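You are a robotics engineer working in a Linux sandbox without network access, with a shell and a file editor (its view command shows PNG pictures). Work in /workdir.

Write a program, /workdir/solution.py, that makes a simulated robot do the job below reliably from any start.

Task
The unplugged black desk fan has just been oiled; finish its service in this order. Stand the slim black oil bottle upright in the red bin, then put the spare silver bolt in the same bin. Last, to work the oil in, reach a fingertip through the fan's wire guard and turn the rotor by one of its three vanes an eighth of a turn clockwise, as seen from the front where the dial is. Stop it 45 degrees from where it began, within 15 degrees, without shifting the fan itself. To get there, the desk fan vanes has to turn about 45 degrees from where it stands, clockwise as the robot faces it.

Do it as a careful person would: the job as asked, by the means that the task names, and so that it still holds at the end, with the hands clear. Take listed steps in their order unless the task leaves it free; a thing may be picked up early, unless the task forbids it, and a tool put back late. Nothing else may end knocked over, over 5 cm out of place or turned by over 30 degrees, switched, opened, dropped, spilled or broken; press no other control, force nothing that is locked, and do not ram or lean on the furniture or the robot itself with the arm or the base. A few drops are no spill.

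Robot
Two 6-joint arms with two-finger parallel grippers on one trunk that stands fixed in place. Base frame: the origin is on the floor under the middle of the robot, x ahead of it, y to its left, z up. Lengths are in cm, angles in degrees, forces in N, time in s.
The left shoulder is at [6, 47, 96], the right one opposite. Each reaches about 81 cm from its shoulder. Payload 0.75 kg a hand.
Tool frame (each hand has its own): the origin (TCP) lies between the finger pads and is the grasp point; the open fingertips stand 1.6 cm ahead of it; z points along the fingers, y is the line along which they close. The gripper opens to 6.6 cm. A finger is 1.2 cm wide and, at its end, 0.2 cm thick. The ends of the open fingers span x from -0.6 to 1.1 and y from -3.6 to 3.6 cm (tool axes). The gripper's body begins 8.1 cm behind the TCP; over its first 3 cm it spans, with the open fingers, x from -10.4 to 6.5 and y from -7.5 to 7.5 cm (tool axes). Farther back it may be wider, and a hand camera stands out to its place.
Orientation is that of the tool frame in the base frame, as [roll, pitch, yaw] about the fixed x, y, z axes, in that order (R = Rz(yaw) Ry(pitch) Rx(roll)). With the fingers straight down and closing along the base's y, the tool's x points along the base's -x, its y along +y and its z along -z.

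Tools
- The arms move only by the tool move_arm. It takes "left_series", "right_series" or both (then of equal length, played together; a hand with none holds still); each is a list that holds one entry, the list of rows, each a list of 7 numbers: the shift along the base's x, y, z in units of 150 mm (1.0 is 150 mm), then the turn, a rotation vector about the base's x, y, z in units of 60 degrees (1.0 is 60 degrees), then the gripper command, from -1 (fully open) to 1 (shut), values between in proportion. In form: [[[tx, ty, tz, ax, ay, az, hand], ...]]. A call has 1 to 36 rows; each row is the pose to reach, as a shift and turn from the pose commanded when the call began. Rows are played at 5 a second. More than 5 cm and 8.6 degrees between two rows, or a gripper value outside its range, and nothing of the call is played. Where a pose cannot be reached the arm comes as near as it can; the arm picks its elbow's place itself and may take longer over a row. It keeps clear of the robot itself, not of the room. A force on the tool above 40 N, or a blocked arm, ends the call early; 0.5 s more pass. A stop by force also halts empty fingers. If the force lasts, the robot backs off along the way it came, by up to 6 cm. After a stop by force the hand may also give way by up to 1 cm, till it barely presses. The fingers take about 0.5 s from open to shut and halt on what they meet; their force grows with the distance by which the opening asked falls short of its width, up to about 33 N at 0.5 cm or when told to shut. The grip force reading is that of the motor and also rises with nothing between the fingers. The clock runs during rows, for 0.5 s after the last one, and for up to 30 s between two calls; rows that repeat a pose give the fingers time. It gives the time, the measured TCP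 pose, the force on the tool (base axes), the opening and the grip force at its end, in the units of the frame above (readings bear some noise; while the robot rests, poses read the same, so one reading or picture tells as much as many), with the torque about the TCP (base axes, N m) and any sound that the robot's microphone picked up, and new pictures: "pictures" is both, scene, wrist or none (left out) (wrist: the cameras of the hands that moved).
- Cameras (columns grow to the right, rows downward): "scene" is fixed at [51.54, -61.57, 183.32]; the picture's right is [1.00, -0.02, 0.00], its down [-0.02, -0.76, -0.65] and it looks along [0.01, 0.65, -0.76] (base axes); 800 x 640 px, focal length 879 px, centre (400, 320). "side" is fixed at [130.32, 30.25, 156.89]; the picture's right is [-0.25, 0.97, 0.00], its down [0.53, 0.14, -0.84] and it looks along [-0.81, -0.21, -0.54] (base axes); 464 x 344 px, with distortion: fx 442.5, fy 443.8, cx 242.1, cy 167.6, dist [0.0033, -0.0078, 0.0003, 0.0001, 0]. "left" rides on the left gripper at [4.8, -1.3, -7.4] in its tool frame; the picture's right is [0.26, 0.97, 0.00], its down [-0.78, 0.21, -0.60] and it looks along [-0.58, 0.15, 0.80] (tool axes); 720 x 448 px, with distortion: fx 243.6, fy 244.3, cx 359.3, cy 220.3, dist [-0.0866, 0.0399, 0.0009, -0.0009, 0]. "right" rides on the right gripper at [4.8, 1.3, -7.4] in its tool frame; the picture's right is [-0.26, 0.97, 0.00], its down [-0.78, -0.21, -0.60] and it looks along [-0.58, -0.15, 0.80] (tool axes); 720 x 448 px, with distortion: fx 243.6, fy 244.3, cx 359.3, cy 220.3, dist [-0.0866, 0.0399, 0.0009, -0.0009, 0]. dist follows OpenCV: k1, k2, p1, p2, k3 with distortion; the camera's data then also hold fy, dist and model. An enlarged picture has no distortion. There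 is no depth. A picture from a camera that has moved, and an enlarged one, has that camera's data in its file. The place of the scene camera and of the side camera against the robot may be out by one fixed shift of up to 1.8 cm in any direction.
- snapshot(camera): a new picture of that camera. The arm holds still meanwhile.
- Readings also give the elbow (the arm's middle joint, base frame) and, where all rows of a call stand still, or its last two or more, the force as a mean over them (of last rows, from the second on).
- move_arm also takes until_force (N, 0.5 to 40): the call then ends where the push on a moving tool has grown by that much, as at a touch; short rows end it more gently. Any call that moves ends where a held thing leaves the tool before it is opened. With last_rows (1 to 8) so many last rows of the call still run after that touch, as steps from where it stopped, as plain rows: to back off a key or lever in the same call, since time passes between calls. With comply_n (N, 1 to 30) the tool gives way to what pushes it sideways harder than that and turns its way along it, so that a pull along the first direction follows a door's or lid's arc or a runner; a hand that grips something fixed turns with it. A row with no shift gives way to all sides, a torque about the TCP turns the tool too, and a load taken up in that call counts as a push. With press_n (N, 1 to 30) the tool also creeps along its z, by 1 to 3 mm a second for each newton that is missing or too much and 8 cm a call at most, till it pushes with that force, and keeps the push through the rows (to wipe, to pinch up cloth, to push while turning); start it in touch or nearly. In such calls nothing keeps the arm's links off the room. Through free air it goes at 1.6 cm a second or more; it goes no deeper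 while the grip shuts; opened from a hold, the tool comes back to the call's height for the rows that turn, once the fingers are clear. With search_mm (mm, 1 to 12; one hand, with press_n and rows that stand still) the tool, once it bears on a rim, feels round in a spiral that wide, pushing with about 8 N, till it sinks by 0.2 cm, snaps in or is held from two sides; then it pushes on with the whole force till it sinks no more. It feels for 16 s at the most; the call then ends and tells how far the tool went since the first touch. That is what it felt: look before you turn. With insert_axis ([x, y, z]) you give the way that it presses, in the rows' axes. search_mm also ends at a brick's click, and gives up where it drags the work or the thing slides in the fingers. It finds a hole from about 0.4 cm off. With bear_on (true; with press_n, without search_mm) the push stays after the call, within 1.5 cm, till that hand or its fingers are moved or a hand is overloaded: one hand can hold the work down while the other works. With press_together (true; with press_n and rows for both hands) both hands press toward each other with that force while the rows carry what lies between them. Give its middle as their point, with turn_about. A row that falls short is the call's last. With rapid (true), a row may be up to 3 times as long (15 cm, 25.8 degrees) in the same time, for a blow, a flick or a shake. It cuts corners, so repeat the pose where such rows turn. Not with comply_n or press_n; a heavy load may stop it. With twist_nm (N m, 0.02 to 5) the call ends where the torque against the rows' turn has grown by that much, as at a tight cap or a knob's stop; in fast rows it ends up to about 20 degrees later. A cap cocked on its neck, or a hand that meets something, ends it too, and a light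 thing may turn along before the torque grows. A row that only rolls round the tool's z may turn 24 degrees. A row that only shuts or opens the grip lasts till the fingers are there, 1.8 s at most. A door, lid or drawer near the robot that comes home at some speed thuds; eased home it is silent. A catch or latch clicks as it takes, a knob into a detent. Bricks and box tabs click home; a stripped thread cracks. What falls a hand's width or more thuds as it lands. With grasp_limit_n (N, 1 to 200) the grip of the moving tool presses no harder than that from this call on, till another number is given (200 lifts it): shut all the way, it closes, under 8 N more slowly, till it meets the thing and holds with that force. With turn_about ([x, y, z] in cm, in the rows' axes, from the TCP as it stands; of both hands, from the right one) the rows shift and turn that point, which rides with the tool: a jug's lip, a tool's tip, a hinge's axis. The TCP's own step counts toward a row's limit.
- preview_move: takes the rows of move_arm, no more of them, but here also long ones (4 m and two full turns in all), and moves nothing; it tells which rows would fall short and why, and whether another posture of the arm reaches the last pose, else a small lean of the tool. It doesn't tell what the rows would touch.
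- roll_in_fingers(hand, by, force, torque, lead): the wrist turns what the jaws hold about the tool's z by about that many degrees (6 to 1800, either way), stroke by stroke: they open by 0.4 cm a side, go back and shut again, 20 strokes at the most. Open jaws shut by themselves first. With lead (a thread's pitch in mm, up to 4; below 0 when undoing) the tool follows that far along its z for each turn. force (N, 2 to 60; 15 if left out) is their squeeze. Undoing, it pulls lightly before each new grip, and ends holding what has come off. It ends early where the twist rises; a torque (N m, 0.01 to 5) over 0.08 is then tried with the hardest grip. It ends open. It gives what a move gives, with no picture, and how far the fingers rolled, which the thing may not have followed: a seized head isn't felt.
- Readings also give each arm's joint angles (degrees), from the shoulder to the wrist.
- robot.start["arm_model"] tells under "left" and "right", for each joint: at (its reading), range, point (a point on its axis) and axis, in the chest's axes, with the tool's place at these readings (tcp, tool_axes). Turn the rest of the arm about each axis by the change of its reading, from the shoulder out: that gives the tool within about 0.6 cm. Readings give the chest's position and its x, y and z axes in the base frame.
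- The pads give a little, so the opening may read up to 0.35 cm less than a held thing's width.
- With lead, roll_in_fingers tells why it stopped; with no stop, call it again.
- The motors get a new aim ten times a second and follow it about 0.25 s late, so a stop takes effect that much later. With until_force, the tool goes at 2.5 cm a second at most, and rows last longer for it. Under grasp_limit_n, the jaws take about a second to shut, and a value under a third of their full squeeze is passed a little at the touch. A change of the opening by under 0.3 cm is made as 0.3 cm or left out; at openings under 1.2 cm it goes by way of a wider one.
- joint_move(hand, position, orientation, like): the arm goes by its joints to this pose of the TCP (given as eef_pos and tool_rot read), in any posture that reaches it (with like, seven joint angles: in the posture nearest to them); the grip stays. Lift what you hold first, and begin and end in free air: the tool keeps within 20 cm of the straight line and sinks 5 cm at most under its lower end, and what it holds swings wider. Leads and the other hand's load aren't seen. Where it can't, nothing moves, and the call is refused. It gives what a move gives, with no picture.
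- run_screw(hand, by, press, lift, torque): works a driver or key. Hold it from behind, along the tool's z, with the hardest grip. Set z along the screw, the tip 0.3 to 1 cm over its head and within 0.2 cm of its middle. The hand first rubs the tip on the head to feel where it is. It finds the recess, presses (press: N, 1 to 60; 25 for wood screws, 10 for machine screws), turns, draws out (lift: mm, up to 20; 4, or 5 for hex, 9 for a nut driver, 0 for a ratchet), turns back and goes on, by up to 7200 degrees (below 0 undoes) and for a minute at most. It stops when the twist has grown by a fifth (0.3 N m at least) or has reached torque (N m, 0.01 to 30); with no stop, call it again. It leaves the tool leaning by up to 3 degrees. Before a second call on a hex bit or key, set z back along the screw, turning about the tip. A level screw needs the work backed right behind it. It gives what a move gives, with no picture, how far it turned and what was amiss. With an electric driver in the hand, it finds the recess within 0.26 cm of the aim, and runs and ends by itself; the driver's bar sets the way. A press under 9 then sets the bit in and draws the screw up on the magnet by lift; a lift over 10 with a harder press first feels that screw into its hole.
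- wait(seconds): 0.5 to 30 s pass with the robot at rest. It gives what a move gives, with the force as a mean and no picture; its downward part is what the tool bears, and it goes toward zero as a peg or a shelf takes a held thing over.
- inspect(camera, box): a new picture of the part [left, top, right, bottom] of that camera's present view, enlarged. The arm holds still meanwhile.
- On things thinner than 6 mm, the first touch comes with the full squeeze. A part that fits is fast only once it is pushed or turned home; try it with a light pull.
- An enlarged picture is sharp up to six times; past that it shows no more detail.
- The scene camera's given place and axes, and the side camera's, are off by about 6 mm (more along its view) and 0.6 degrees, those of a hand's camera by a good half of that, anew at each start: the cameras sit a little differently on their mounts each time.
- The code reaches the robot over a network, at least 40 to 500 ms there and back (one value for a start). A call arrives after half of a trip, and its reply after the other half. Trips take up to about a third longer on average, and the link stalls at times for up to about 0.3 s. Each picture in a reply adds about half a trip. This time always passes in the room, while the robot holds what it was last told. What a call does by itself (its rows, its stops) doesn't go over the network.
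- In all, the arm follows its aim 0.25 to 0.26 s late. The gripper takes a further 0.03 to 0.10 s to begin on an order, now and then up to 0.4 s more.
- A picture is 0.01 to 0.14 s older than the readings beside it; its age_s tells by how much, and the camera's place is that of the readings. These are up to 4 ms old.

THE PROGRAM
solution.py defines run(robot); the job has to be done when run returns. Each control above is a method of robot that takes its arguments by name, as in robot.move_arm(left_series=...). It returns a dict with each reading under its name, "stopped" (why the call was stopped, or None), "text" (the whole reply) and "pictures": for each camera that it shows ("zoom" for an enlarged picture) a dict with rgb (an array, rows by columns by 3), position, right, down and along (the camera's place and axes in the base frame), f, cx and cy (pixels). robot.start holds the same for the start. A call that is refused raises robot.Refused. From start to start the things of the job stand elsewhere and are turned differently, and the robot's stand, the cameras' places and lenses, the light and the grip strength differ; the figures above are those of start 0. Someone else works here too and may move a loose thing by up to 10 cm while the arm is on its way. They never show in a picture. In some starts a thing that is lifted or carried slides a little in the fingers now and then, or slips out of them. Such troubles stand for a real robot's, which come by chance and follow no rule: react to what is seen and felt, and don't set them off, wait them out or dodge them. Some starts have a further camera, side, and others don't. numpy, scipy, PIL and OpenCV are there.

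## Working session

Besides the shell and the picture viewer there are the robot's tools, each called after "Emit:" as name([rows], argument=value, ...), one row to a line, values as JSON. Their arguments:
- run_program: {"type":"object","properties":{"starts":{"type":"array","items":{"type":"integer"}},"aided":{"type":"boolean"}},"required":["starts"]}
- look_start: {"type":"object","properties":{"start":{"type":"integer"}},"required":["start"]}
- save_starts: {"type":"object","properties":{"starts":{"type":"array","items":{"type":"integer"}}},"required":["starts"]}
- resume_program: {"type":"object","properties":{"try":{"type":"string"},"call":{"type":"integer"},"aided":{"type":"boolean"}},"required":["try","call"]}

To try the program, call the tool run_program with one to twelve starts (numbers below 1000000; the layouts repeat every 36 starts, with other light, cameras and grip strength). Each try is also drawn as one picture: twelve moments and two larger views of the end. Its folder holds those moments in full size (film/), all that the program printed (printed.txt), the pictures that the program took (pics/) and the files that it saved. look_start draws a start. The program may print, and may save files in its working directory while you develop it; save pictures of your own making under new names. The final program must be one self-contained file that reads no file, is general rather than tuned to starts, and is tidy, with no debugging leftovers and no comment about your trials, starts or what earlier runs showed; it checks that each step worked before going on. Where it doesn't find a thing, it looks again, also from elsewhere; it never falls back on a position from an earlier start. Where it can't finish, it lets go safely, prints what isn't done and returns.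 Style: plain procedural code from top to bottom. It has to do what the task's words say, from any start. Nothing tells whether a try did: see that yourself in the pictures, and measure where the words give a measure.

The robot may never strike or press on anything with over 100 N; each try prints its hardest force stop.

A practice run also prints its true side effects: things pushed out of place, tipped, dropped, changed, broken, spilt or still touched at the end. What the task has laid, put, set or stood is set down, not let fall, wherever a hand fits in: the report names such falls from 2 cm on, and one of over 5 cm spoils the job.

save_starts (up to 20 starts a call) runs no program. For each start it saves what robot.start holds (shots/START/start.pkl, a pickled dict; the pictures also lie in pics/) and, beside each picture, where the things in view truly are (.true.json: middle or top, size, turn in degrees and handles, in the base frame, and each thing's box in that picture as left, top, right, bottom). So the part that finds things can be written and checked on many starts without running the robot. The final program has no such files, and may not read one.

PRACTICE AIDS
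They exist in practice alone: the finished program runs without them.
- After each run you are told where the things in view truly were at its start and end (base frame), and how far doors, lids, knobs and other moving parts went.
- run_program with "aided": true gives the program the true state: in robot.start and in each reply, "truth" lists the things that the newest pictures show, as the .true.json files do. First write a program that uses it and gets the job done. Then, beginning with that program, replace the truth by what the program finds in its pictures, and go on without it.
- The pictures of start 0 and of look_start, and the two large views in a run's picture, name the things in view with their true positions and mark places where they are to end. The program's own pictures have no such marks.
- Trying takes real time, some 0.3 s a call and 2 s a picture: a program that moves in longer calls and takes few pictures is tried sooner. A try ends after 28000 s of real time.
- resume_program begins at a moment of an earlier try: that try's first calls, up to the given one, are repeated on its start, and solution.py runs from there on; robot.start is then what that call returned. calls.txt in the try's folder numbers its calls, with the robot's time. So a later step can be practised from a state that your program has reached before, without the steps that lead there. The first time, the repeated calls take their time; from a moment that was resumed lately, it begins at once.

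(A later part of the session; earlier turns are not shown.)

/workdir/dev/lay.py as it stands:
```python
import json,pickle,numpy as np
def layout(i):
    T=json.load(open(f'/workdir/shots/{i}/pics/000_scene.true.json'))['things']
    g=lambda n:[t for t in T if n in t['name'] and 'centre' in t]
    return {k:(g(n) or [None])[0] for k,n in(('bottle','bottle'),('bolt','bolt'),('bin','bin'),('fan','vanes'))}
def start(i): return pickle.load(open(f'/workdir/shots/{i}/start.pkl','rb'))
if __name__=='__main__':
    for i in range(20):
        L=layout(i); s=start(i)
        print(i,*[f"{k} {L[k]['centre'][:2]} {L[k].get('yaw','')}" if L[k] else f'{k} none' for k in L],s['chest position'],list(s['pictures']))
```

```bash
cd /workdir; cat src/f_plan.py src/g_look.py
```

```text
# ---------------------------------------------------------------- planning
# 'world' holds the pose of each thing that has been found. A 'hold' is a thing's middle and axis in the tool frame,
# and a 'load' is the name of a held thing with its hold.

RODS = {"bottle": dict(radius=1.75, half=5.2, grip=(0.3, 0, 0.2), along=(1.2, 0.6), opening=(5.2, 6.6), slope=50,
                       widths=(2.7, 3.9), rise=0, looks=(14, 6), near=0.04, easy=1.0),
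        "bolt": dict(radius=0.85, half=2.2, grip=(0.32, 0, 0.85), along=(-0.3, 0.9), opening=(2.4, 3.4), slope=24,
                     widths=(0.5, 2.1), rise=3, looks=(10, 4.5), near=0.1, easy=1.6)}
ABOVE, HOVER = 8.5, 2.5
LEFT_REACH = -33  # The heading along which the left hand comes into the bin; the bottle has to leave that way free.
STANDING = 6.5
BLOCKED = 5
FOOT_TO_RIM = np.array([-3.6, 0, 26.5])
OTHER_HAND = {"left": (35, -20, 121), "right": (36, 20, 124)}  # Where it rests while this one works.

# Balls (x, y, z, radius) that fill a finger, counted from its pad, and the rest of the hand.
FINGER_BALLS = np.array([(0.3, 0.2, 1.1, 0.5), (-0.35, 0.65, -0.5, 0.55), (0.7, 0.65, -0.5, 0.55), (-0.8, 1.2, -2.5, 0.9),
                         (0.8, 1.2, -2.5, 0.9), (-1.3, 1.8, -5, 1.3), (0.3, 1.8, -5, 1.3), (2, 1.8, -5, 1.3),
                         (0, 2, -7.5, 2.2), (0, 1.9, -10, 2.5)])
HAND_BALLS = np.array([(0, 0, -11, 4), (0, 0, -15, 3.6), (0, 0, -20, 3.6), (-5, 0, -12, 2), (-8.6, 0, -11.3, 3),
                       (5, 0, -8.3, 1.9)])


def box_distance(a, b):
    return np.hypot(np.maximum(a, 0), np.maximum(b, 0)) + np.minimum(np.maximum(a, b), 0)


def distance(name, pose, points):
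    """How far points are from a thing; the foot stands for the whole fan."""
    x, y, z = np.moveaxis((points - pose[0]) @ pose[1], -1, 0)
    if name == "bin":
        wall = box_distance(np.abs(x) - BIN[0] + 0.15, np.abs(y) - BIN[1] + 0.15)
        return box_distance(np.abs(wall) - 0.15, z - BIN[2])
    if name == "foot":
        guard = box_distance(np.abs(x - FOOT_TO_RIM[0]) - 1.5, np.hypot(y, z - FOOT_TO_RIM[2]) - 10.5) - 3
        columns = [box_distance(np.hypot(x - at, y) - r, z - h) for at, r, h in ((0, 10.3, 1.5), (-6.3, 3.5, 5.7), (6, 7, 34))]
        return np.min([guard] + columns, 0)
    return np.sqrt(x * x + y * y + np.maximum(np.abs(z) - RODS[name]["half"], 0) ** 2) - RODS[name]["radius"]


def tight(room):
    """Falls from 1 toward 0 as room grows, and is BLOCKED or more where next to none is left."""
    return np.where(room > 0.2, np.exp(-np.abs(room)), BLOCKED + 1 - room)


def strain(arm, world, q, opening, load=None, landing=False, care=1):
    """How near the arm, and its load, come to limits and things; more 'care' asks for more room."""
    elbow, wrist, p, R = linkage(arm, q)
    finger = FINGER_BALLS + [0, opening / 2, 0, 0]
    balls = np.r_[finger, finger * [1, -1, 1, 1], HAND_BALLS]
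    centres = [placed(balls[:, :3], p, R), wrist[..., None, :] + np.c_[[0.2, 0.4, 0.65]] * (elbow - wrist)[..., None, :]]
    radii, may_land = np.r_[balls[:, 3], 3.6, 3.6, 3], np.r_[balls[:, 2] > -1, 0, 0, 0]
    if load:
        rod, (middle, axis) = RODS[load["name"]], load["hold"]
        centres.append(placed(middle[..., None, :] + np.c_[np.linspace(-1, 1, 5)] * rod["half"] * axis[..., None, :], p, R))
        radii, may_land = np.r_[radii, [rod["radius"]] * 5], np.r_[may_land, [1] * 5]
    centres = np.concatenate(centres, -2)
    total = tight(joint_margin(arm, q) / 9)
    total += tight((centres[..., 2] - radii - TABLE + 4 * landing * may_land).min(-1) / 0.8 / care)
    total += tight((norm(centres - OTHER_HAND[arm["hand"]]) - 11 - radii).min(-1) / 0.7 / care)
    for name, scale in (("foot", 1.3), ("bin", 0.8), ("bottle", 0.9), ("bolt", 0.7)):
        if name in world:
            total += tight((distance(name, world[name], centres) - radii).min(-1) / scale / care)
    return total


def without(world, name):
    return {key: value for key, value in world.items() if key != name}


def apply(R, v):
    return (R @ v[..., None])[..., 0]


def aimed(arm, point, out, side, spin):
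    """A tool rotation: leaning from straight down, away from the shoulder and sideways, then spun about the fingers."""
    to_point = point - arm["shoulder"]
    lean = turn(np.stack([side, -out, 0 * out], -1))
    return about(Z, angle(to_point[..., 1], to_point[..., 0])) @ lean @ about(Y, 180) @ about(Z, spin)


def taking(arm, name, middle, axis, along, *aim):
    """The tool pose that closes the fingers squarely on a thing, 'along' from its middle, and the hold that gives."""
    R = aimed(arm, middle, *aim)
    closing = unit(np.cross(R[..., 2], axis) + 1e-9)
    closing = closing * np.where((closing * R[..., 1]).sum(-1, keepdims=True) < 0, -1, 1)
    R = np.stack([np.cross(closing, R[..., 2]), closing, R[..., 2]], -1)
    held_axis = apply(np.swapaxes(R, -1, -2), axis)
    hold = RODS[name]["grip"] - along[..., None] * held_axis, held_axis
    return (middle - apply(R, hold[0]), R), hold


def leaving(arm, world, name, hold, in_bin, u, v, gap, *aim):
    """The tool pose that leaves a thing at (u, v) in the bin or on the table; its middle and axis, and its fall to rest."""
    p, frame = (world["bin"][0] + 0.3 * Z, world["bin"][1]) if in_bin else (TABLE * Z, np.eye(3))
    point, up = p + np.stack([u, v, 0 * u], -1) @ frame.T, frame[:, 2]
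    R = aimed(arm, point, *aim)
    axis = apply(R, hold[1])
    if name == "bottle":
        R = turn(unit(np.cross(axis, up) + 1e-9) * np.degrees(np.arccos((axis @ up).clip(-1, 1)))[..., None]) @ R
        axis, rest, fall = 0 * axis + up, STANDING, 0 * gap
    else:
        rest, fall = RODS[name]["radius"], gap + 2.3 * np.abs(axis @ up)
    middle = point + (rest + fall)[..., None] * up
    return (middle - apply(R, hold[0]), R), middle, axis, fall


def backed(name, pose, far):
    """A tool pose on the way to or from a thing: along the fingers for the bottle, steeply for the bolt."""
    return pose[0] + np.multiply.outer(far, unit(RODS[name]["rise"] * Z - pose[1][..., 2])), pose[1]


def station_cost(arm, world, name, pose, hold, takes):
    """How tight it is to take a thing or leave it at a tool pose, and to come and go with it and without."""
    R, rod = pose[1], RODS[name]
    empty = inverse(arm, *backed(name, pose, [0, 2.5, 5, 8, 12]))
    laden = inverse(arm, *raised(pose, [0, HOVER, 5.5, ABOVE]))
    cost = np.r_[strain(arm, world, empty, rod["opening"][takes], landing=True),
                 strain(arm, world, laden, rod["widths"][1], dict(name=name, hold=hold), landing=True)].max(0)
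    if takes:
        slope = np.degrees(np.arccos(-R[..., 2, 2].clip(-1, 1)))
        cost += 2.5 * R[..., 2, 1] ** 2 + 0.1 * (slope / rod["slope"]) ** 3 + tight((0.95 - np.abs(hold[1][:, 2])) / 0.03)
        cost += tight((hold[1][:, 2] < 0.3) * 9.0) * (name == "bottle")
    return cost


def plan_carry(arm, world, name, partner=None, hold=None):
    """Choose a hold, unless one is given, and a spot: in the bin, or on the table where the partner arm can take over."""
    others, rod = without(world, name), RODS[name]
    grip = [rod["along"], (30, 50), (0, 50), (0, 180)]
    spot = [(0, 4.2), (0, 6.4), (1.4, 1.4)] if partner is None else [(TABLE_FRONT + 8, 5), (0, 18), (0, 0)]
    middle, span = np.array(grip + spot + grip[1:] + grip).T

    def cost(x):
        total, held = 0, hold
        if hold is None:
            pose, held = taking(arm, name, world[name][0], world[name][1][:, 2], *x.T[:4])
            total += station_cost(arm, others, name, pose, held, True) + 0.02 * (x[:, 0] - rod["along"][0]) ** 2
        pose, place, axis, fall = leaving(arm, world, name, held, partner is None, *x.T[4:10])
        total += station_cost(arm, others, name, pose, held, False) + 0.25 * fall ** 2 + 0.1 * x[:, 6]
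        if partner is not None:
            if name == "bolt":
                place, axis = place - fall[:, None] * Z, unit(axis * [1, 1, 0] + 1e-9)
            total += station_cost(partner, others, name, *taking(partner, name, place, axis, *x.T[10:]), True)
            total += 0.5 * tight((place[:, 0] - TABLE_FRONT - 2.5) / 1.5) + 0.15 * fall ** 2
        elif name == "bottle":
            entry = inverse(arm, *raised(leaving(arm, world, name, held, True, *0 * x.T[4:7], *x.T[7:10])[0], [HOVER, ABOVE]))
            total += 0.5 * strain(arm, others, entry, rod["widths"][1], dict(name=name, hold=held)).max(0)
            beyond = (place - world["bin"][0]) @ heading(LEFT_REACH)
            total += 0.4 - 0.1 * norm(x[:, 4:6]) - 0.03 * beyond + 0.12 * np.exp(-beyond / 1.6)
        return total

    x, least = search(cost, middle, span, 4000, 70)
    return dict(name=name, arm=arm, partner=partner, x=x, cost=least)


def roomy(arm, world, q, load):
    """The cost of a place in free air. An empty hand is to stay high, a load low and over the table, the bottle upright."""
    cost = strain(arm, world, q, max(arm["width"], arm["opening"]), load, care=2.5)
    p, R = linkage(arm, q)[2:]
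    if load is None:
        return cost + 0.1 * np.maximum(TABLE + 17 - p[..., 2], 0)
    middle, axis = p + R @ load["hold"][0], R @ load["hold"][1]
    cost += 0.2 * np.maximum(TABLE_FRONT + 4 - middle[..., 0], 0) + 0.05 * (middle[..., 2] - TABLE)
    return cost + 2 * (1 - axis[..., 2]) * (load["name"] == "bottle")


def plan_way(arm, world, goal, load):
    """Joint angles along a bowed way to the goal."""
    share = np.linspace(0, 1, 25)[1:, None, None]

    def path(bow):
        return arm["q"] + share * (goal - arm["q"]) + 4 * share * (1 - share) * bow

    def cost(bow):
        return roomy(arm, world, path(bow), load).mean(0) + 1e-4 * (bow ** 2).sum(1)

    return path(search(cost, np.zeros(6), np.minimum(np.abs(goal - arm["q"]).max(), [25, 30, 30, 40, 40, 40]), 200, 15)[0])[:, 0]


# ---------------------------------------------------------------- looking and travelling

SEEN = {"bin": 0.3, "foot": 0.09, "bottle": 0.25, "bolt": 0.25}  # The least score at which a thing counts as seen.

# Places from which a hand camera surveys the table: position, heading, tilt and spin. The first is the arm's rest.
LOOKOUTS = {"left": [(38, 19, 115, -35, 26, 0), (52, 17, 111, -35, 42, 160), (45, 3, 112, -48, 20, 0)],
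            "right": [(38, -19, 113, 15, 34, 0), (47, -20, 109, 30, 45, -160), (42, -34, 112, 25, 15, 0)]}


def travel(robot, arm, world, goal, load=None):
    return any(play(robot, arm, plan_way(arm, world, goal, load)) for _ in range(3))


def stand_off(robot, arm, world, place):
    """Take the open hand to a lookout."""
    goal = inverse(arm, np.array(place[:3], float), about(Z, place[3]) @ about(Y, 180 - place[4]) @ about(Z, place[5]))
    if np.abs(goal - arm["q"]).max() > 4:
        travel(robot, arm, world, goal)
    if arm["opening"] < OPEN:
        play(robot, arm, [arm["q"]], opening=OPEN, hold=2)


def fixed_views(robot, shifts):
    """New pictures of the fixed cameras, each with the shift that brings it into line with the arms."""
    return [{**carried(robot.snapshot(camera=camera)["pictures"][camera], shift, np.eye(3)), "name": camera}
            for camera, shift in shifts.items()]


def near(reach, yaw):
    """The span in which to search for a thing that rests on the table."""
    return reach, 0.3, yaw, 0.3


def on_table(name, pose):
    (p, R), height = levelled(name, pose)
    return np.r_[p[:2], TABLE + height], np.eye(3) if name == "foot" else R


def agreed_fit(views, world, name):
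    """Fit a thing in each view. The pose on which the fits agree, and their joint score.
    The fixed cameras are brought into line by the bin, so its place is taken from the first view that shows it well."""
    fits = [(pose, score) for pose, score in (refit(view, world, name, near(3.5, 12)) for view in views) if score > 0]
    if not fits:
        return None, 0
    places, scores = np.array([pose[0] for pose, _ in fits]), np.array([score for _, score in fits])
    groups = scores * (norm(places - places[:, None]) < (5 if name == "bin" else 1.8))
    weights = groups[np.argmax(groups.sum(1))]
    p, R = fits[np.argmax(weights > weights.sum() / (len(views) + 2))][0]
    return (p if name == "bin" else np.average(places, 0, weights), R), weights.sum()


def likelihood(world, name, pose, last):
    """Things mostly stay where they last were, and seldom leave the bin."""
    if last is None:
        return 1
    if norm(pose[0] - last[0]) < 2:
        return 1.4
    return 0.6 if in_bin({**world, name: last}, name) and not in_bin({**world, name: pose}, name) else 1


def find(views, world, name, last=None):
    """Look for a thing all over the table; the pose that the views together support best, or None."""
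    guesses = {"bin": [(0, np.eye(3), 180, 6000)], "foot": [(0, np.eye(3), 1, 3000)], "bolt": [(0.85, LYING, 180, 20000)],
               "bottle": [(STANDING, np.eye(3), 1, 6000), (1.75, LYING, 180, 8000)]}[name]
    candidates = []
    for view in views:
        for height, R, yaw, count in guesses:
            guess = np.array([62, -5, TABLE + height]), R
            candidates.append(fit_thing(unhidden(view, world, name), name, guess, near((16, 38), yaw), count))
        if last is not None:
            candidates.append(refit(view, {**world, name: on_table(name, last)}, name, near(4, 20)))
        if name == "bolt" and "bin" in world:
            inside = {**world, name: (world["bin"][0] + 1.1 * Z, LYING)}
            candidates.append(refit(view, inside, name, near(7, 180), 4000))
    best, most, tried = None, SEEN[name], []
    for pose, score in sorted(candidates, key=lambda candidate: -candidate[1]):
        if score < 0.03 or any(norm(pose[0] - p) < 3 for p in tried):
            continue
        tried.append(pose[0])
        for flip in (0, 180) if name in RODS and pose[1][2, 2] < 0.7 else (0,):
            fit, support = agreed_fit(views, {**world, name: (pose[0], about(Z, flip) @ pose[1])}, name)
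            if support and support * likelihood(world, name, fit, last) > most:
                best, most = fit, support * likelihood(world, name, fit, last)
    return best and on_table(name, best)


def locate(views, world, shifts):
    """The things that the views show. The bin serves to bring the fixed cameras into line with the first view."""
    found = {}
    for name in ("bin", "foot", "bottle", "bolt"):
        pose = find(views, found, name, world.get(name))
        if pose is not None:
            found[name] = pose
        for k, view in enumerate(views):
            if pose is not None and name == "bin" and "name" in view:
                fit, score = refit(view, found, name, near(4, 12))
                shift = (pose[0] - fit[0]) * (score > 0.35)
                views[k], shifts[view["name"]] = carried(view, shift, np.eye(3)), shifts[view["name"]] + shift
    return found


def survey(robot, arms, shifts, world):
    """Find the things anew with all cameras. While one is missing, look from other places as well.
    A bolt that was laid in the bin and shows nowhere else lies hidden behind the wall or the bottle."""
    views = []
    for k in range(3):
        for hand, arm in arms.items():
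            stand_off(robot, arm, world, LOOKOUTS[hand][k])
        views = [look(robot, arm) for arm in arms.values()] + (views or fixed_views(robot, shifts))
        found = locate(views, world, shifts)
        world.update(found)
        if len(found) == 4:
            break
    for hand, arm in arms.items():
        stand_off(robot, arm, world, LOOKOUTS[hand][0])
    for name in set(world) - set(found) - ({"bolt"} if in_bin(world, "bolt") else set()):
        del world[name]
```

```bash
cd /workdir; cat src/h_true.py src/j_rotor.py src/z_run.py; cat dev/trace.py
```

```text
# ---------------------------------------------------------------- calibrating the arms on the fan's guard
# The errors are nine for each arm (six joints and the shoulder's place) and three for the fan (x, y and its turn).

ERROR_SIZES = np.array([2, 0.5, 0.5, 5, 2.5, 3, 1, 0.6, 1] * 2 + [4, 4, 3])
ARM_ERRORS = {"left": slice(0, 9), "right": slice(9, 18)}

# Places from which a hand camera looks at the guard, in unlike postures. Headings count from the way to the fan.
GUARD_VIEWS = {"left": [(32, 3, 108, 45, 85, 70), (46, 4, 124, 25, 85, -150), (47, 2, 123, -5, 75, 10),
                        (46, 6, 105, -50, 65, -65), (46, 4, 110, -55, 100, -90)],
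               "right": [(47, -23, 113, 20, 25, 15), (47, -47, 112, 15, 70, 115), (47, -19, 120, 65, 90, 95),
                         (47, -33, 124, -35, 85, 145), (46, -14, 109, -10, 90, 125)]}


def expected_guard(sight, errors):
    """The guard's pose in the tool frame, if the readings have these errors."""
    error = errors[ARM_ERRORS[sight["arm"]["hand"]]]
    p, R = linkage(sight["arm"], sight["q"] + error[:6])[2:]
    return (sight["rim"] + errors[18:] * [1, 1, 0] - p - error[6:]) @ R, R.T @ about(Z, errors[20])


def misfit(sight, errors, with_roll=True):
    """How far the guard is seen from where it is expected, in units of the usual scatter."""
    p, R = expected_guard(sight, errors)
    twist = turn_vector(R.T @ sight["guard"][1])
    return np.r_[(sight["guard"][0] - p) / 0.2, with_roll * wrap(twist[0], WIRE_PITCH) / 0.8, twist[1:] / 1.2]


def explain_sights(sights):
    """The errors that account for the sights of the guard, or None if too few of them agree."""
    errors, agreed = 0 * ERROR_SIZES, []
    for pivot_share in (1, 0, 0.5, 1):
        for k, sight in enumerate(sights):
            if k not in agreed:
                guess = expected_guard(sight, errors)
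                pivot = guess[0] + pivot_share * (sight["view"]["position"] - guess[0])
                guard, score = find_guard(sight["view"], guess, pivot)
                if score > sight["score"]:
                    sight.update(guard=guard, score=score)
        clear = [k for k, sight in enumerate(sights) if sight["score"] > 0.3]
        for with_roll in (False, True):
            errors = least_squares(lambda x: np.concatenate([misfit(sights[k], x, with_roll) for k in clear] + [x / ERROR_SIZES]),
                                   errors, loss="cauchy" if with_roll else "soft_l1", f_scale=2).x
        agreed = [k for k in clear if norm(misfit(sights[k], errors)) < 6]
        if len(agreed) == len(sights):
            break
    hands = [sights[k]["arm"]["hand"] for k in agreed]
    return errors if min(map(hands.count, ARM_ERRORS)) >= 3 else None


def calibrate_arms(robot, arms, world):
    """Correct both arms' readings, so that they and the fan agree. False if the guard was not seen well enough."""
    rim, sights = world["foot"][0] + FOOT_TO_RIM, []
    for hand, arm in arms.items():
        for x, y, z, facing, tilt, spin in GUARD_VIEWS[hand]:
            stand_off(robot, arm, world, (x, y, z, facing + angle(rim[1] - y, rim[0] - x), tilt, spin))
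            sights.append(dict(view=take_picture(robot, arm), q=arm["q"], arm=arm, rim=rim, score=0))
        stand_off(robot, arm, world, LOOKOUTS[hand][0])
    errors = explain_sights(sights)
    if errors is None:
        return False
    for hand, arm in arms.items():
        joints, shift = np.split(errors[ARM_ERRORS[hand]], [6])
        arm.update(offset=joints, shift=shift, shoulder=arm["shoulder"] + shift, q=arm["q"] + joints, aim=arm["aim"] + joints)
        arm["pose"] = linkage(arm, arm["q"])[2:]
    return True


# ---------------------------------------------------------------- the rotor
# One finger of the open hand goes in flat through the guard's shoulder, between its front and its rim.

TIP = np.array([0.37, 3.37, 1.61])
FINGER = np.array([0, -sind(14.7), cosd(14.7)])
SHOULDER = (-2.77, 11.69)
DEEP, SHALLOW = 2.55, 2.15  # The fingertip eases out as it sweeps, so that it never bears on the vane's slope.
LEAD, TRAIL = 12, 11  # Degrees before a vane's middle at which the finger goes in, and past it at which it pushes.


def upright(fan):
    """The fan's pose without the roll about its shaft, which the like wires leave open."""
    return fan[0], fan[1] @ about(X, -angle(fan[1][2, 1], fan[1][2, 2]))


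def reaching(fan, a, depth):
    """The tool pose that has the fingertip 'depth' inside the guard at angle a. Low down, the wrist trails clear of the table."""
    p, frame = upright(fan)
    x, z = -outward(a + 90), unit(X - outward(a))
    R = np.column_stack([x, np.cross(z, x), z]) @ about(np.cross(FINGER, X), np.clip(-0.3 * a, 0, 15))
    return p + frame @ (SHOULDER[0] * X + SHOULDER[1] * outward(a) + R @ (depth * FINGER - TIP)), frame @ R


def face_fan(robot, arms, shifts, world):
    """Look at the fan from the front. Returns its pose and the angle of a vane."""
    for offset, facing in (((-31, -4, 1.5), 15), ((-34, -9, -3), 25), ((-28, 3, 5), 0)):
        if "foot" in world:
            guess = world["foot"][0] + FOOT_TO_RIM
            stand_off(robot, arms["right"], world, (*(guess + offset), facing, 34, 0))
            view = look(robot, arms["right"])
            fan, score = find_guard(view, (guess, np.eye(3)), guess)
            vane, contrast = vane_angle(view, upright(fan))
            if score > 0.25 and contrast > 0.25:
                return fan, vane
        survey(robot, arms, shifts, world)
    raise Trouble("the fan's guard and vanes cannot be made out")


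def track_guard(robot, arm, fan, depth):
    """The fan's pose in a new picture of the hand, searched the wider the farther the finger still is from it."""
    view, tip = look(robot, arm), arm["pose"][0] + arm["pose"][1] @ TIP
    if depth < -2:
        return fit_guard(view, fan, tip, (2, 0.7), (6, 3, 2, 1.3), 300)
    return fit_guard(view, fan, tip, (0.8, 0.25), (3, 2, 1.3), 30)


def stroke(robot, arm, world, fan, first, last):
    """Put the fingertip through the guard at one angle, sweep it clockwise to another, and draw it out backwards."""
    way = [(first, depth) for depth in (-3, -1.3, 0, 1)] + [(first - 2, 1.8)]
    way += list(np.linspace((first - 4, DEEP), (last, SHALLOW), int((first - last) / 6) + 2))
    a, depth = first, -7
    ran = (travel(robot, arm, world, inverse(arm, *reaching(fan, a, -14)))
           and move(robot, arm, reaching(fan, a, depth), step=1))
    for step in way:
        found, score = track_guard(robot, arm, fan, depth) if ran else (fan, 0)
        if score < 0.2:
            break
        fan, (a, depth) = found, step
        goal = reaching(fan, a, depth)
        ran = move(robot, arm, goal, step=1 if depth < 1.5 else 0.5, learn=0.7 * (depth < 0.5))
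        ran = ran and (depth < -2 or (goal[0] - arm["pose"][0]) @ goal[1] @ FINGER < 0.7)
    for out, back in ((1.6, 4), (0.8, 5), (-1, 5), (-4, 8), (-12, 12)):
        if out < depth:
            found, score = track_guard(robot, arm, fan, depth) if depth > 0 else (fan, 0)
            fan, a, depth = found if score > 0.2 else fan, min(a + back, first), out
            move(robot, arm, reaching(fan, a, depth), step=0.5 if depth > -2 else 1.5, learn=0)


def turn_rotor(robot, arms, shifts, world):
    """Turn the rotor 45 degrees clockwise, in further strokes if the view from the front shows that it fell short."""
    before, start = face_fan(robot, arms, shifts, world)
    arm, fan, turned = arms["right"], before, 0
    for _ in range(4):
        strokes = [(vane - turned + LEAD, vane - 45 - TRAIL) for vane in start + np.array([-120, 0, 120])]
        costs = [max(strain(arm, without(world, "foot"), inverse(arm, *reaching(fan, a, depth)), OPEN)
                     for a, depth in ((first, -14), (first, DEEP), (last, SHALLOW))) for first, last in strokes]
        if min(costs) > BLOCKED:
            raise Trouble("no vane is within reach")
        stroke(robot, arm, world, fan, *strokes[np.argmin(costs)])
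        fan, now = face_fan(robot, arms, shifts, world)
        turned = wrap(start - now - 30, 120) + 30
        if turned > 35:
            break
    if abs(turned - 45) > 13:
        raise Trouble("the rotor has turned by %.0f degrees" % turned)
    if norm(fan[0] - before[0]) > 1.5:
        raise Trouble("the fan has shifted")
    return turned


# ---------------------------------------------------------------- the job

def get_ready(robot, arms, shifts, world):
    """Find the hand cameras' places and the fan, and calibrate the arms on it."""
    pictures = robot.start["pictures"]
    for hand, arm in arms.items():
        find_mount(arm, pictures[hand])
    world.update(locate([{**pictures[camera], "name": camera} for camera in shifts], world, shifts))
    for _ in range(3):
        if "foot" in world and calibrate_arms(robot, arms, world):
            return
        survey(robot, arms, shifts, world)
    raise Trouble("the fan's guard cannot be made out")


def run(robot):
    arms = {hand: make_arm(robot.start, hand) for hand in ("left", "right")}
    shifts = {camera: np.zeros(3) for camera in ("scene", "side") if camera in robot.start["pictures"]}
    world = {}
    try:
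        get_ready(robot, arms, shifts, world)
        fill_bin(robot, arms, shifts, world)
        turned = turn_rotor(robot, arms, shifts, world)
        print("Done: bottle and bolt are in the bin, and the rotor has turned by %.0f degrees." % turned)
    except (Trouble, robot.Refused) as trouble:
        steps = ["the %s into the bin" % name for name in RODS if not is_put_away(world, name)] + ["the rotor's turn"]
        print("Not done: %s; %s." % (", ".join(steps), trouble))


# ================= dev tracing (not part of the solution)
import pickle, time, functools, traceback
np.set_printoptions(precision=1, suppress=True, linewidth=220)
LOG = []; STATE = dict(truth=None, calls=0, t=0, arms={}, world={}, load=None, tag='', reply=None)
def _tr(name):
    key = {'foot': 'vanes'}.get(name, name)
    c = [t for t in STATE['truth'] or [] if key in t['name'] and 'centre' in t and ('rework' in t['name'] or name != 'bin')]
    return c[0] if c else None
def _err(name, pose):
    t = _tr(name)
    if t is None: return '%s' % pose[0]
    c = np.array(t['centre']) + {'bin': [0, 0, -3], 'foot': [3.6, 0, -26.5]}.get(name, 0)
    return '%s d%s' % (pose[0], pose[0] - c)
OUT = []; T0 = time.time()
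def say(*a): OUT.append(' '.join(map(str, ('[%d %.0fs]' % (STATE['calls'], STATE['t']),) + a)))
class Spy:
    def __init__(s, r): s.r = r; s.start = r.start; s.Refused = r.Refused; STATE['truth'] = r.start.get('truth')
    def __getattr__(s, k):
        def f(*a, **kw):
            rep = getattr(s.r, k)(*a, **kw); STATE['calls'] += 1; STATE['t'] = rep.get('time_s', STATE['t'])
            STATE['pics'] = STATE.get('pics', 0) + len(rep.get('pictures') or {})
            if k == 'move_arm': STATE['reply'] = rep
            if rep.get('truth'): STATE['truth'] = rep['truth']
            if rep.get('stopped') or 'out of reach' in rep['text']: say('STOP', rep.get('stopped'), rep['text'][:160].replace('\n', ' '))
            for line in rep['text'].split('\n'):
                if 'sound' in line.lower() or 'heard' in line.lower(): say('SOUND', line[:120])
            return rep
        return f
def _keep(tag, view, **kw):
    v = {k: x for k, x in view.items() if k != 'colours'}
    v['rgb'] = cv2.imencode('.png', v['rgb'])[1]
    arms = {h: {k: a[k] for k in ('q', 'pose', 'width', 'shoulder', 'offset', 'shift')} for h, a in STATE['arms'].items()}
    LOG.append(dict(tag=tag, call=STATE['calls'], view=v, truth=STATE['truth'], arms=arms, world=dict(STATE['world']), load=STATE['load'] and dict(STATE['load']), **kw))
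def _wrap(name, after=None, before=None):
    if name not in globals(): return
    f = globals()[name]
    def g(*a, **k):
        pre = before(*a, **k) if before else None
        r = f(*a, **k)
        if after: after(r, pre, *a, **k)
        return r
    globals()[name] = g
def _tag(name): return lambda *a, **k: STATE.update(tag=name)
for _n in ('survey', 'still_there', 'watch', 'face_fan', 'track_guard'): _wrap(_n, before=_tag(_n))
_wrap('get_ready', before=lambda robot, arms, shifts, world: STATE.update(arms=arms, world=world))
_wrap('look', lambda r, pre, robot, arm: _keep(STATE['tag'], r, hand=arm['hand']))
_wrap('fixed_views', lambda r, pre, *a: [_keep(STATE['tag'], v) for v in r])
def _explain(r, pre, sights):
    for g in sights: _keep('guard', g['view'], hand=g['arm']['hand'], q=g['q'], rim=g['rim'], guard=g.get('guard'), score=g['score'])
    say('CAL', *['%d(%.0f)' % (100 * g['score'], norm(misfit(g, r)) if r is not None and 'guard' in g else -1) for g in sights], r, r is not None and _err('foot', (sights[0]['rim'] + r[18:] * [1, 1, 0] - FOOT_TO_RIM,)))
_wrap('explain_sights', _explain)
_scores = []
_wrap('refit', lambda r, pre, v, w, n, *a, **k: _scores.append('%.2f' % r[1]))
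def _find(r, pre, views, w, n, last=None):
    if r: _scores.clear(); [refit(v, {**w, n: r}, n, near(2 + 2 * (n == 'bin'), 12), 200) for v in views]
    say(' find', n, r and _err(n, r), '' if not r or n == 'foot' else 'yaw %.0f' % angle(*r[1][1::-1, 0 if r[1][2, 2] > .7 else 2]), 'LYING' * bool(r and n == 'bottle' and r[1][2, 2] < .7), *_scores[-len(views):]); _scores.clear()
_wrap('find', _find)
_wrap('still_there', lambda r, pre, robot, arm, w, n: say(' still', n, r, _err(n, w[n]), 'moved', w[n][0] - pre[0], _scores[-1]), lambda robot, arm, w, n: w[n])
_wrap('plan_carry', lambda r, pre, arm, w, n, *a, **k: say(' plan', n, arm['hand'], 'relay' if r['partner'] else 'direct', '%.2f' % r['cost'], r['x'][:10].round(1)) if r['cost'] < 5 or len(a) > 1 else 0)
def _tips(arm): return placed(np.array([(x, s * arm['width'] / 2, 1.61) for x in (.86, -.11) for s in (1, -1)]), *arm['pose'])[:, 2].min()
_wrap('touch_down', lambda r, pre, robot, arm, pose, *a: say(' touch', r and round(r, 2), 'off', arm['pose'][0] - pose[0], 'tips z %.2f' % _tips(arm), STATE['reply'][arm['hand'] + '_wrist_force'], 'w', arm['width']))
_wrap('pinch_low', lambda r, pre, robot, arm, pose: say(' pinch', arm['pose'][0] - pre, 'tips z %.2f' % _tips(arm), 'roll %.2f' % arm['pose'][1][2, 1], 'w', arm['width']), lambda robot, arm, pose: arm['pose'][0])
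def _picked(r, pre, robot, plan, w, n):
    STATE['load'] = r and {**r, 'hand': plan['arm']['hand']}
    say('PICK', n, r and (r['hold'][0], 'ax %.0f' % angle(r['hold'][1][2], r['hold'][1][0])), 'w', plan['arm']['width'])
_wrap('pick_up', _picked)
def _watched(r, pre, robot, arms, shifts, arm):
    L = STATE['load']; say(' watch', _err(L['name'], held_pose(arm, L['hold'])), 'tilt', (_tr(L['name']) or {}).get('tilt'), 'w', arm['width'])
_wrap('watch', _watched)
_wrap('put_down', lambda r, pre, robot, arms, shifts, plan, w, l: (say('PUT', l['name'], w.get(l['name'], [None])[0], 'w', plan['arm']['width']), STATE.update(load=None)))
def _track(r, pre, robot, arm, fan, depth):
    t = _tr('foot') or {}; p, R = arm['pose']; Q = (p + R @ TIP - r[0][0]) @ upright(r[0])[1]; LOG[-1].update(fan0=fan, fan=r[0], depth=depth)
    say(' guard d%.1f sc %.2f tip x %.2f r %.2f a %.1f jump %.2f' % (depth, r[1], Q[0], norm(Q[1:]), angle(Q[2], -Q[1]), norm((p + R @ TIP - fan[0]) @ upright(fan)[1] - Q)), 'true', t.get('pivot'), t.get('axis'), t.get('now'))
_wrap('track_guard', _track)
def _face(r, pre, *a):
    LOG[-1].update(fan=r[0]); say('FACE', r[0][0], turn_vector(r[0][1]), 'vane', r[1], 'true', (_tr('foot') or {}).get('now'))
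_wrap('face_fan', _face)
_run = run
def run(robot):
    try: _run(Spy(robot))
    except Exception: print(traceback.format_exc())
    finally: pickle.dump(LOG, open('log.pkl', 'wb')); open('trace.txt', 'w').write('\n'.join(OUT) + '\n'); print('wall %.0f cpu %.0f pics %d' % (time.time() - T0, time.process_time(), STATE.get('pics', 0)))
```

```bash
cd /workdir; wc runs/027_start158/trace.txt; cut -c1-260 runs/027_start158/trace.txt | head -120
```

```text
  77 1238 6380 runs/027_start158/trace.txt
[0 0s]  find bin [65.7  8.6 85. ] d[-0.3 -0.4  0. ] yaw -87  0.72 0.59
[0 0s]  find foot [ 72.5 -20.4  85. ] d[-0.4 -0.4  0. ]   0.20 0.06
[0 0s]  find bottle [50.6 -2.1 91.5] d[-0.5 -0.5  0. ] yaw -1  0.36 0.35
[0 0s]  find bolt [ 52.3 -14.8  85.8] d[-0.5 -0.4 -0.1] yaw -97  0.55 0.25
[27 109s] CAL 29(5) 48(2) 46(2) 43(3) 43(2) 61(1) 45(2) 58(1) 51(1) 56(1) [-0.3  0.3  0.1  0.9  1.2  0.2  0.  -0.2  0.3  0.6  0.3  0.1 -2.7  1.1  0.4 -0.   0.2  0.4  0.2 -0.  -0.5] [ 72.7 -20.4  85. ] d[-0.2 -0.4  0. ]
[32 134s]  find bin [65.9  8.5 85. ] d[-0.1 -0.5  0. ] yaw -88  0.44 0.16 0.72 0.60
[32 134s]  find foot [ 72.5 -20.3  85. ] d[-0.4 -0.3  0. ]   0.11 0.16 0.20 0.05
[32 134s]  find bottle [50.9 -1.9 91.5] d[-0.2 -0.3  0. ] yaw -1  0.26 0.41 0.37 0.34
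[32 134s]  find bolt [ 52.4 -14.7  85.8] d[-0.4 -0.3 -0.1] yaw -95  0.28 0.42 0.60 0.25
[32 134s]  plan bottle left direct 0.94 [   1.8   50.5   31.7  150.2    2.    -0.8    0.    80.    50.  -159.2]
[34 163s]  still bottle True [50.8 -1.9 91.5] d[-0.3 -0.3  0. ] moved [-0.1  0.1  0. ] 0.40
[36 166s]  still bottle True [50.7 -1.8 91.5] d[-0.4 -0.2  0. ] moved [-0.1  0.1  0. ] 0.41
[40 174s] PICK bottle (array([-1. ,  0. ,  0.9]), 'ax -30') w 3.28
[40 174s]  plan bottle left direct 0.59 [   1.1   22.   -31.4   23.8   -2.3    2.8    0.    24.2   24.6 -142.3]
[45 188s]  watch [68.4 11.4 99.2] d[-0.6  0.2  1.4] tilt 11 w 3.28
[45 188s]  find bin [67.1  5.6 85. ] d[0.2 0.2 0. ] yaw -101  0.35 0.34 0.54
[45 188s]  find bin [67.1  5.6 85. ] d[0.2 0.2 0. ] yaw -101  0.35 0.34 0.54
[45 188s]  find foot [ 72.5 -20.3  85. ] d[-0.4 -0.3  0. ]   0.17 0.20 0.06
[45 188s]  find bottle None   0.05 -0.10 -0.04
[45 188s]  find bolt [ 52.6 -14.6  85.8] d[-0.2 -0.2 -0.1] yaw -95  0.43 0.59 0.28
[45 188s]  plan bottle left direct 1.20 [  0.7 -14.4 -22.1  39.7   2.2  -1.5   0.   27.5 -26.3 176.3]
[49 208s]  watch [65.5  4.  99.8] d[-0.6  0.1  1.4] tilt 12 w 3.28
[49 208s]  find bin [66.4  3.2 85. ] d[0.4 0.2 0. ] yaw -103  0.38 0.31 0.52
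[49 208s]  find bin [66.4  3.2 85. ] d[0.4 0.2 0. ] yaw -103  0.38 0.31 0.52
[49 208s]  find foot [ 72.5 -20.2  85. ] d[-0.4 -0.2  0. ]   0.17 0.14 0.06
[49 208s]  find bottle None   0.04 -0.40 -0.08
[49 208s]  find bolt [ 52.6 -14.6  85.8] d[-0.2 -0.2 -0.1] yaw -95  0.40 0.58 0.27
[49 208s]  plan bottle left direct 4.15 [   1.4   76.9   50.   180.     2.4   -2.2    0.    80.    24.9 -175.5]
[54 237s]  watch [ 63.3   1.  100.2] d[-1.4  0.5  1.5] tilt 36 w 3.28
[54 237s]  find bin None   0.12 -0.15 0.17
[84 264s]  touch None off [-0.4 -0.5 -2.4] tips z 89.78 [2.2, -2.7, -2.0] w 3.24
[87 269s] PUT bottle [63.2  0.7 89.4] w 5.23
[93 280s]  find bin [67.4 36.5 85. ] d[-1.7 -3.1  3. ] yaw 75  0.33 0.16 -0.39 0.40
[93 280s]  find foot [ 72.5 -20.2  85. ] d[-0.4 -0.2  0. ]   0.08 0.16 0.19 0.04
[93 280s]  find bottle [64.1 -2.  86.8] d[-0.6 -0.6 -0. ] yaw 152 LYING 0.07 0.17 0.17 0.13
[93 280s]  find bolt [ 52.2 -14.9  85.8] d[-0.6 -0.5 -0.1] yaw -95  0.27 0.39 0.59 0.25
[93 280s]  plan bottle left direct 1.52 [  1.8  55.3   7.2  19.1  -2.3  -1.5   0.   51.7  45.6 171.3]
[95 309s]  still bottle True [64.  -1.5 86.8] d[-0.7 -0.1 -0. ] moved [-0.1  0.5  0. ] 0.16
[97 312s]  still bottle True [63.6 -1.4 86.8] d[-1.1  0.  -0. ] moved [-0.4  0.2  0. ] 0.15
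[101 319s] PICK bottle (array([-0.8,  0. ,  1.7]), 'ax -56') w 3.35
[101 319s]  plan bottle left direct 0.45 [   1.4  -12.7   31.4  -51.9   -2.3   -1.4    0.    67.4  -45.2 -170.2]
[105 329s]  watch [ 68.   33.2 100.6] d[-0.4 -0.1  0.4] tilt 2 w 3.35
[105 329s]  find bin [68.1 37.  85. ] d[-1.  -2.6  3. ] yaw 88  0.17 -0.40 0.39
[105 329s]  find bin [68.1 37.  85. ] d[-1.  -2.6  3. ] yaw 88  0.17 -0.40 0.39
[105 329s]  find foot [ 72.4 -20.4  85. ] d[-0.5 -0.4  0. ]   0.16 0.20 0.04
[105 329s]  find bottle None   -0.08 0.07 -0.16
[105 329s]  find bolt [ 52.4 -14.9  85.8] d[-0.4 -0.5 -0.1] yaw -95  0.41 0.57 0.23
[105 329s]  plan bottle left direct 0.54 [   1.2   47.9  -33.2 -147.3   -2.2   -0.2    0.    76.8  -38.9  131.8]
[110 358s]  watch [ 68.3  34.6 100.4] d[-0.3 -0.   0.5] tilt 2 w 3.28
[110 358s]  find bin [68.1 37.1 85. ] d[-1.  -2.5  3. ] yaw 87  0.17 -0.40 0.40
[124 374s]  touch 4.49 off [ 0.3 -0.7  4.5] tips z 96.75 [11.8, -4.7, 0.8] w 3.28
[125 376s]  plan bottle left direct 0.54 [   1.2   47.9  -33.2 -147.3   -2.2   -0.2    0.    76.8  -38.9  131.8]
[129 384s]  watch [ 68.4  34.4 100.5] d[-0.2  0.1  0.5] tilt 1 w 3.28
[129 384s]  find bin [68.1 37.  85. ] d[-1.  -2.6  3. ] yaw 87  0.17 -0.40 0.40
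[144 399s]  touch 4.49 off [-0.  -0.5  4.5] tips z 96.75 [24.4, -8.0, 4.7] w 3.28
[145 401s]  plan bottle left relay 0.12 [   1.5   52.7  -10.8 -116.5   56.5   18.     0.    76.3   -8.8 -136. ]
[159 425s]  touch 0.71 off [0.3 0.1 0.8] tips z 92.73 [9.4, -2.6, -0.9] w 3.28
[162 430s] PUT bottle [56.9 18.1 92.3] w 5.19
[168 439s]  find bin [67.2 38.4 85. ] d[-1.9 -1.3  3. ] yaw 89  0.35 0.10 -0.40 0.41
[168 439s]  find foot [ 72.4 -20.2  85. ] d[-0.5 -0.2  0. ]   0.12 0.17 0.20 0.05
[168 439s]  find bottle [56.9 18.4 91.5] d[-0.5 -0.   0. ] yaw 122  0.30 0.28 0.31 0.27
[168 439s]  find bolt [ 52.2 -14.6  85.8] d[-0.6 -0.2 -0.1] yaw -95  0.28 0.40 0.56 0.25
[168 439s]  plan bottle left direct 0.18 [  1.6  36.1 -30.4  26.5  -2.1  -4.4   0.   39.1 -37.1  10.5]
[170 471s]  still bottle True [57.1 18.1 91.5] d[-0.3 -0.3  0. ] moved [ 0.2 -0.3  0. ] 0.33
[172 474s]  still bottle True [57.1 18.  91.5] d[-0.3 -0.4  0. ] moved [ 0. -0.  0.] 0.33
[176 481s] PICK bottle (array([ 1.4, -0. ,  1.2]), 'ax -137') w 3.24
[176 481s]  plan bottle left direct 0.06 [   0.9    6.     0.2 -162.7   -2.2   -4.4    0.    64.8   30.   -21.7]
[177 488s] PUT bottle None w 1.21
[179 496s] SOUND heard: thud
[183 497s]  find bin [67.2 38.5 85. ] d[-1.9 -1.2  3. ] yaw 89  0.36 0.17 -0.40 0.41
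[183 497s]  find foot [ 72.4 -20.2  85. ] d[-0.5 -0.2  0. ]   0.11 0.16 0.20 0.04
[183 497s]  find bottle None   0.11 0.08 -0.40 -0.00
[183 497s]  find bolt [ 52.2 -14.5  85.8] d[-0.6 -0.1 -0.1] yaw -94  0.29 0.39 0.57 0.25
[187 528s]  find bin [68.6 36.7 85. ] d[-0.5 -3.   3. ] yaw 88  0.04 0.29 0.36 0.17 -0.40 0.41
[187 528s]  find foot [ 72.4 -20.1  85. ] d[-0.5 -0.1  0. ]   0.19 0.13 0.11 0.16 0.20 0.04
[187 528s]  find bottle [58.6 30.9 86.8] d[30.5  4.4 85. ] yaw -10 LYING 0.10 -0.01 0.12 0.02 -0.40 0.05
[187 528s]  find bolt [ 52.4 -14.7  85.8] d[-0.4 -0.3 -0.1] yaw -97  0.30 0.40 0.29 0.39 0.57 0.25
```

View /workdir/runs/027_start158/film.png

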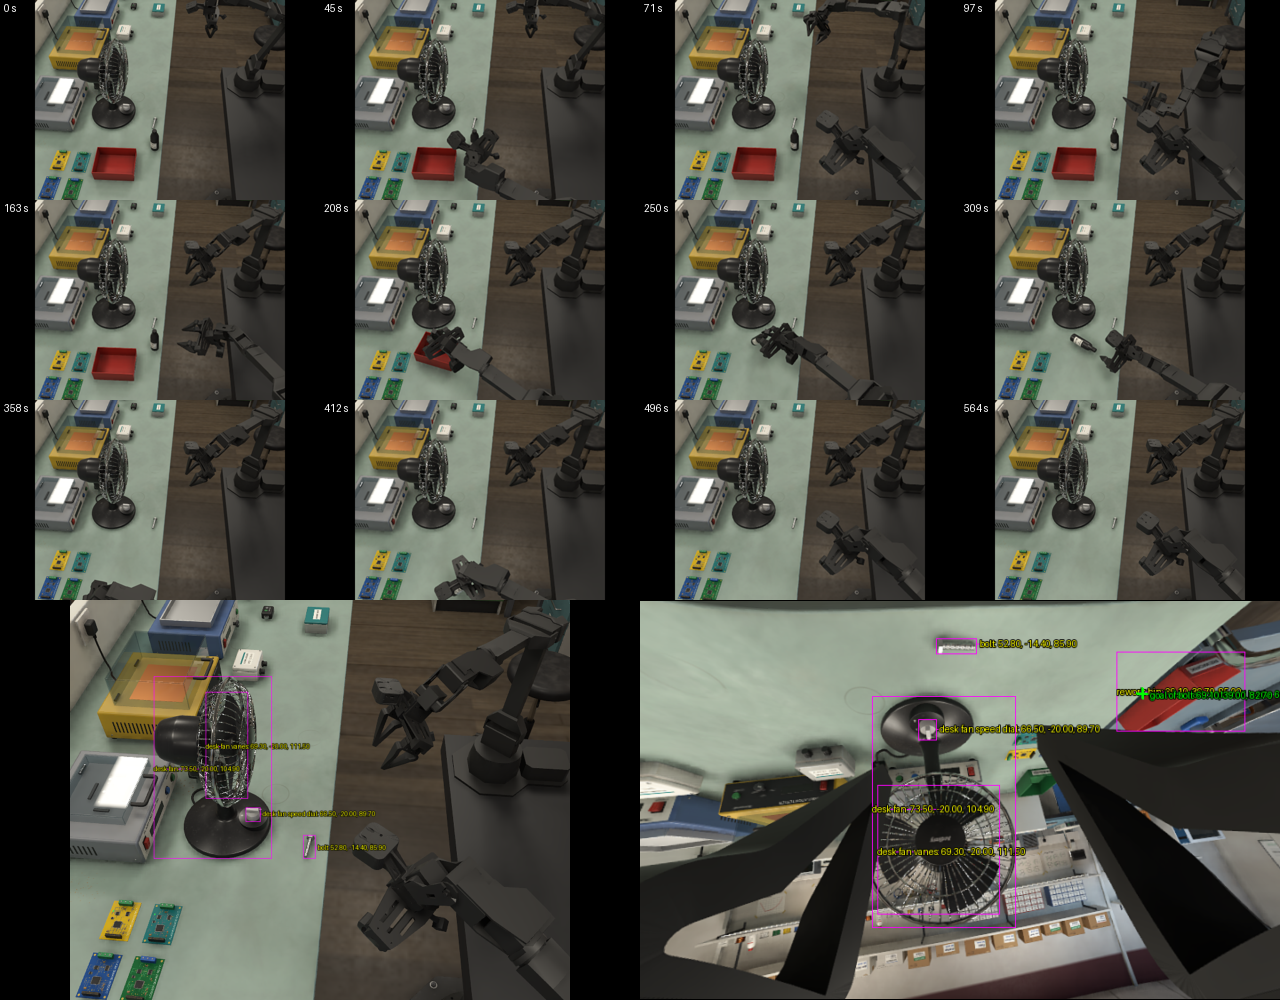

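```bash
cd /workdir; sed -n 38,56p runs/027_start158/calls.txt | cut -c1-400; ls runs/027_start158/film runs/027_start158/pics | head -90; cat dev/env.py
```

```text
38 169.9 s move_arm
39 171.5 s move_arm
40 173.6 s move_arm
41 183.4 s move_arm
42 187.4 s move_arm
43 188.2 s move_arm
44 188.3 s snapshot
45 188.5 s snapshot
46 207.5 s move_arm
47 208.3 s move_arm
48 208.4 s snapshot
49 208.6 s snapshot
50 231.0 s move_arm
51 236.1 s move_arm
52 236.9 s move_arm
53 237.1 s snapshot
54 237.2 s snapshot
55 240.7 s move_arm
56 241.6 s move_arm
runs/027_start158/film:
00_0s.png
01_45s.png
02_71s.png
03_97s.png
04_163s.png
05_208s.png
06_250s.png
07_309s.png
08_358s.png
09_412s.png
10_496s.png
11_564s.png

runs/027_start158/pics:
000_left.json
000_left.png
000_right.json
000_right.png
000_scene.json
000_scene.png
000_side.json
000_side.png
004_left.json
004_left.png
007_left.json
007_left.png
011_left.json
011_left.png
014_left.json
014_left.png
017_left.json
017_left.png
023_right.json
023_right.png
026_right.json
026_right.png
029_right.json
029_right.png
033_right.json
033_right.png
036_right.json
036_right.png
042_left.json
042_left.png
043_right.json
043_right.png
044_scene.json
044_scene.png
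045_side.json
045_side.png
048_left.json
048_left.png
050_left.json
050_left.png
059_right.json
059_right.png
060_scene.json
060_scene.png
061_side.json
061_side.png
064_right.json
064_right.png
065_scene.json
065_scene.png
066_side.json
066_side.png
070_right.json
070_right.png
071_scene.json
071_scene.png
072_side.json
072_side.png
111_left.json
111_left.png
112_right.json
112_right.png
113_scene.json
113_scene.png
114_side.json
114_side.png
117_left.json
117_left.png
119_left.json
119_left.png
126_right.json
126_right.png
127_scene.json
127_scene.png
128_side.json
"""dev environment: loads src/*.py into one namespace"""
import glob,pickle,json,sys,time
sys.path.insert(0,'/workdir/dev')
for _f in sorted(glob.glob('/workdir/src/[a-z]_*.py')): exec(compile(open(_f).read(),_f,'exec'))
import lay
np.set_printoptions(precision=2,suppress=True,linewidth=200)
def bgr(pic,k=1): return cv2.resize(np.ascontiguousarray(pic['rgb'][:,:,::-1]),None,fx=k,fy=k,interpolation=cv2.INTER_CUBIC)
def dots(m,pic,P,col=(0,0,255),k=1,r=1):
    for u in project(pic,P).reshape(-1,2):
        if np.abs(u).max()<3000: cv2.circle(m,tuple(int(v*16) for v in u*k-.5),int(r*16),col,-1,cv2.LINE_AA,4)
    return m
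def crop(m,pic,p,half,k=1,size=None):
    u=(project(pic,p)*k).astype(int); h=int(half*k*pic['f']/norm(np.array(p)-pic['position']))
    c=cv2.getRectSubPix(m,(2*h,2*h),(float(u[0]),float(u[1])))
    return cv2.resize(c,(size,size),interpolation=cv2.INTER_CUBIC) if size else c
def sheet(name,ims,cols):
    ims=list(ims)
    while len(ims)%cols: ims.append(np.zeros_like(ims[0]))
    cv2.imwrite('/workdir/v/'+name+'.png',np.vstack([np.hstack(ims[i:i+cols]) for i in range(0,len(ims),cols)]))
def label(m,s): cv2.putText(m,str(s),(4,14),0,0.45,(0,255,255),1,cv2.LINE_AA); return m
def load(run):
    L=pickle.load(open(glob.glob('/workdir/runs/%s/log.pkl'%(run.replace(':','_start') if ':' in run else run+'*'))[0],'rb'))
    for e in L:
        if 'view' in e: e['view']['rgb']=cv2.imdecode(e['view']['rgb'],1)
    return L
def tr(truth,name):
    c=[t for t in truth or [] if {'foot':'vanes','bin':'rework bin'}.get(name,name) in t['name'] and 'centre' in t]
    return c[0] if c else None
```

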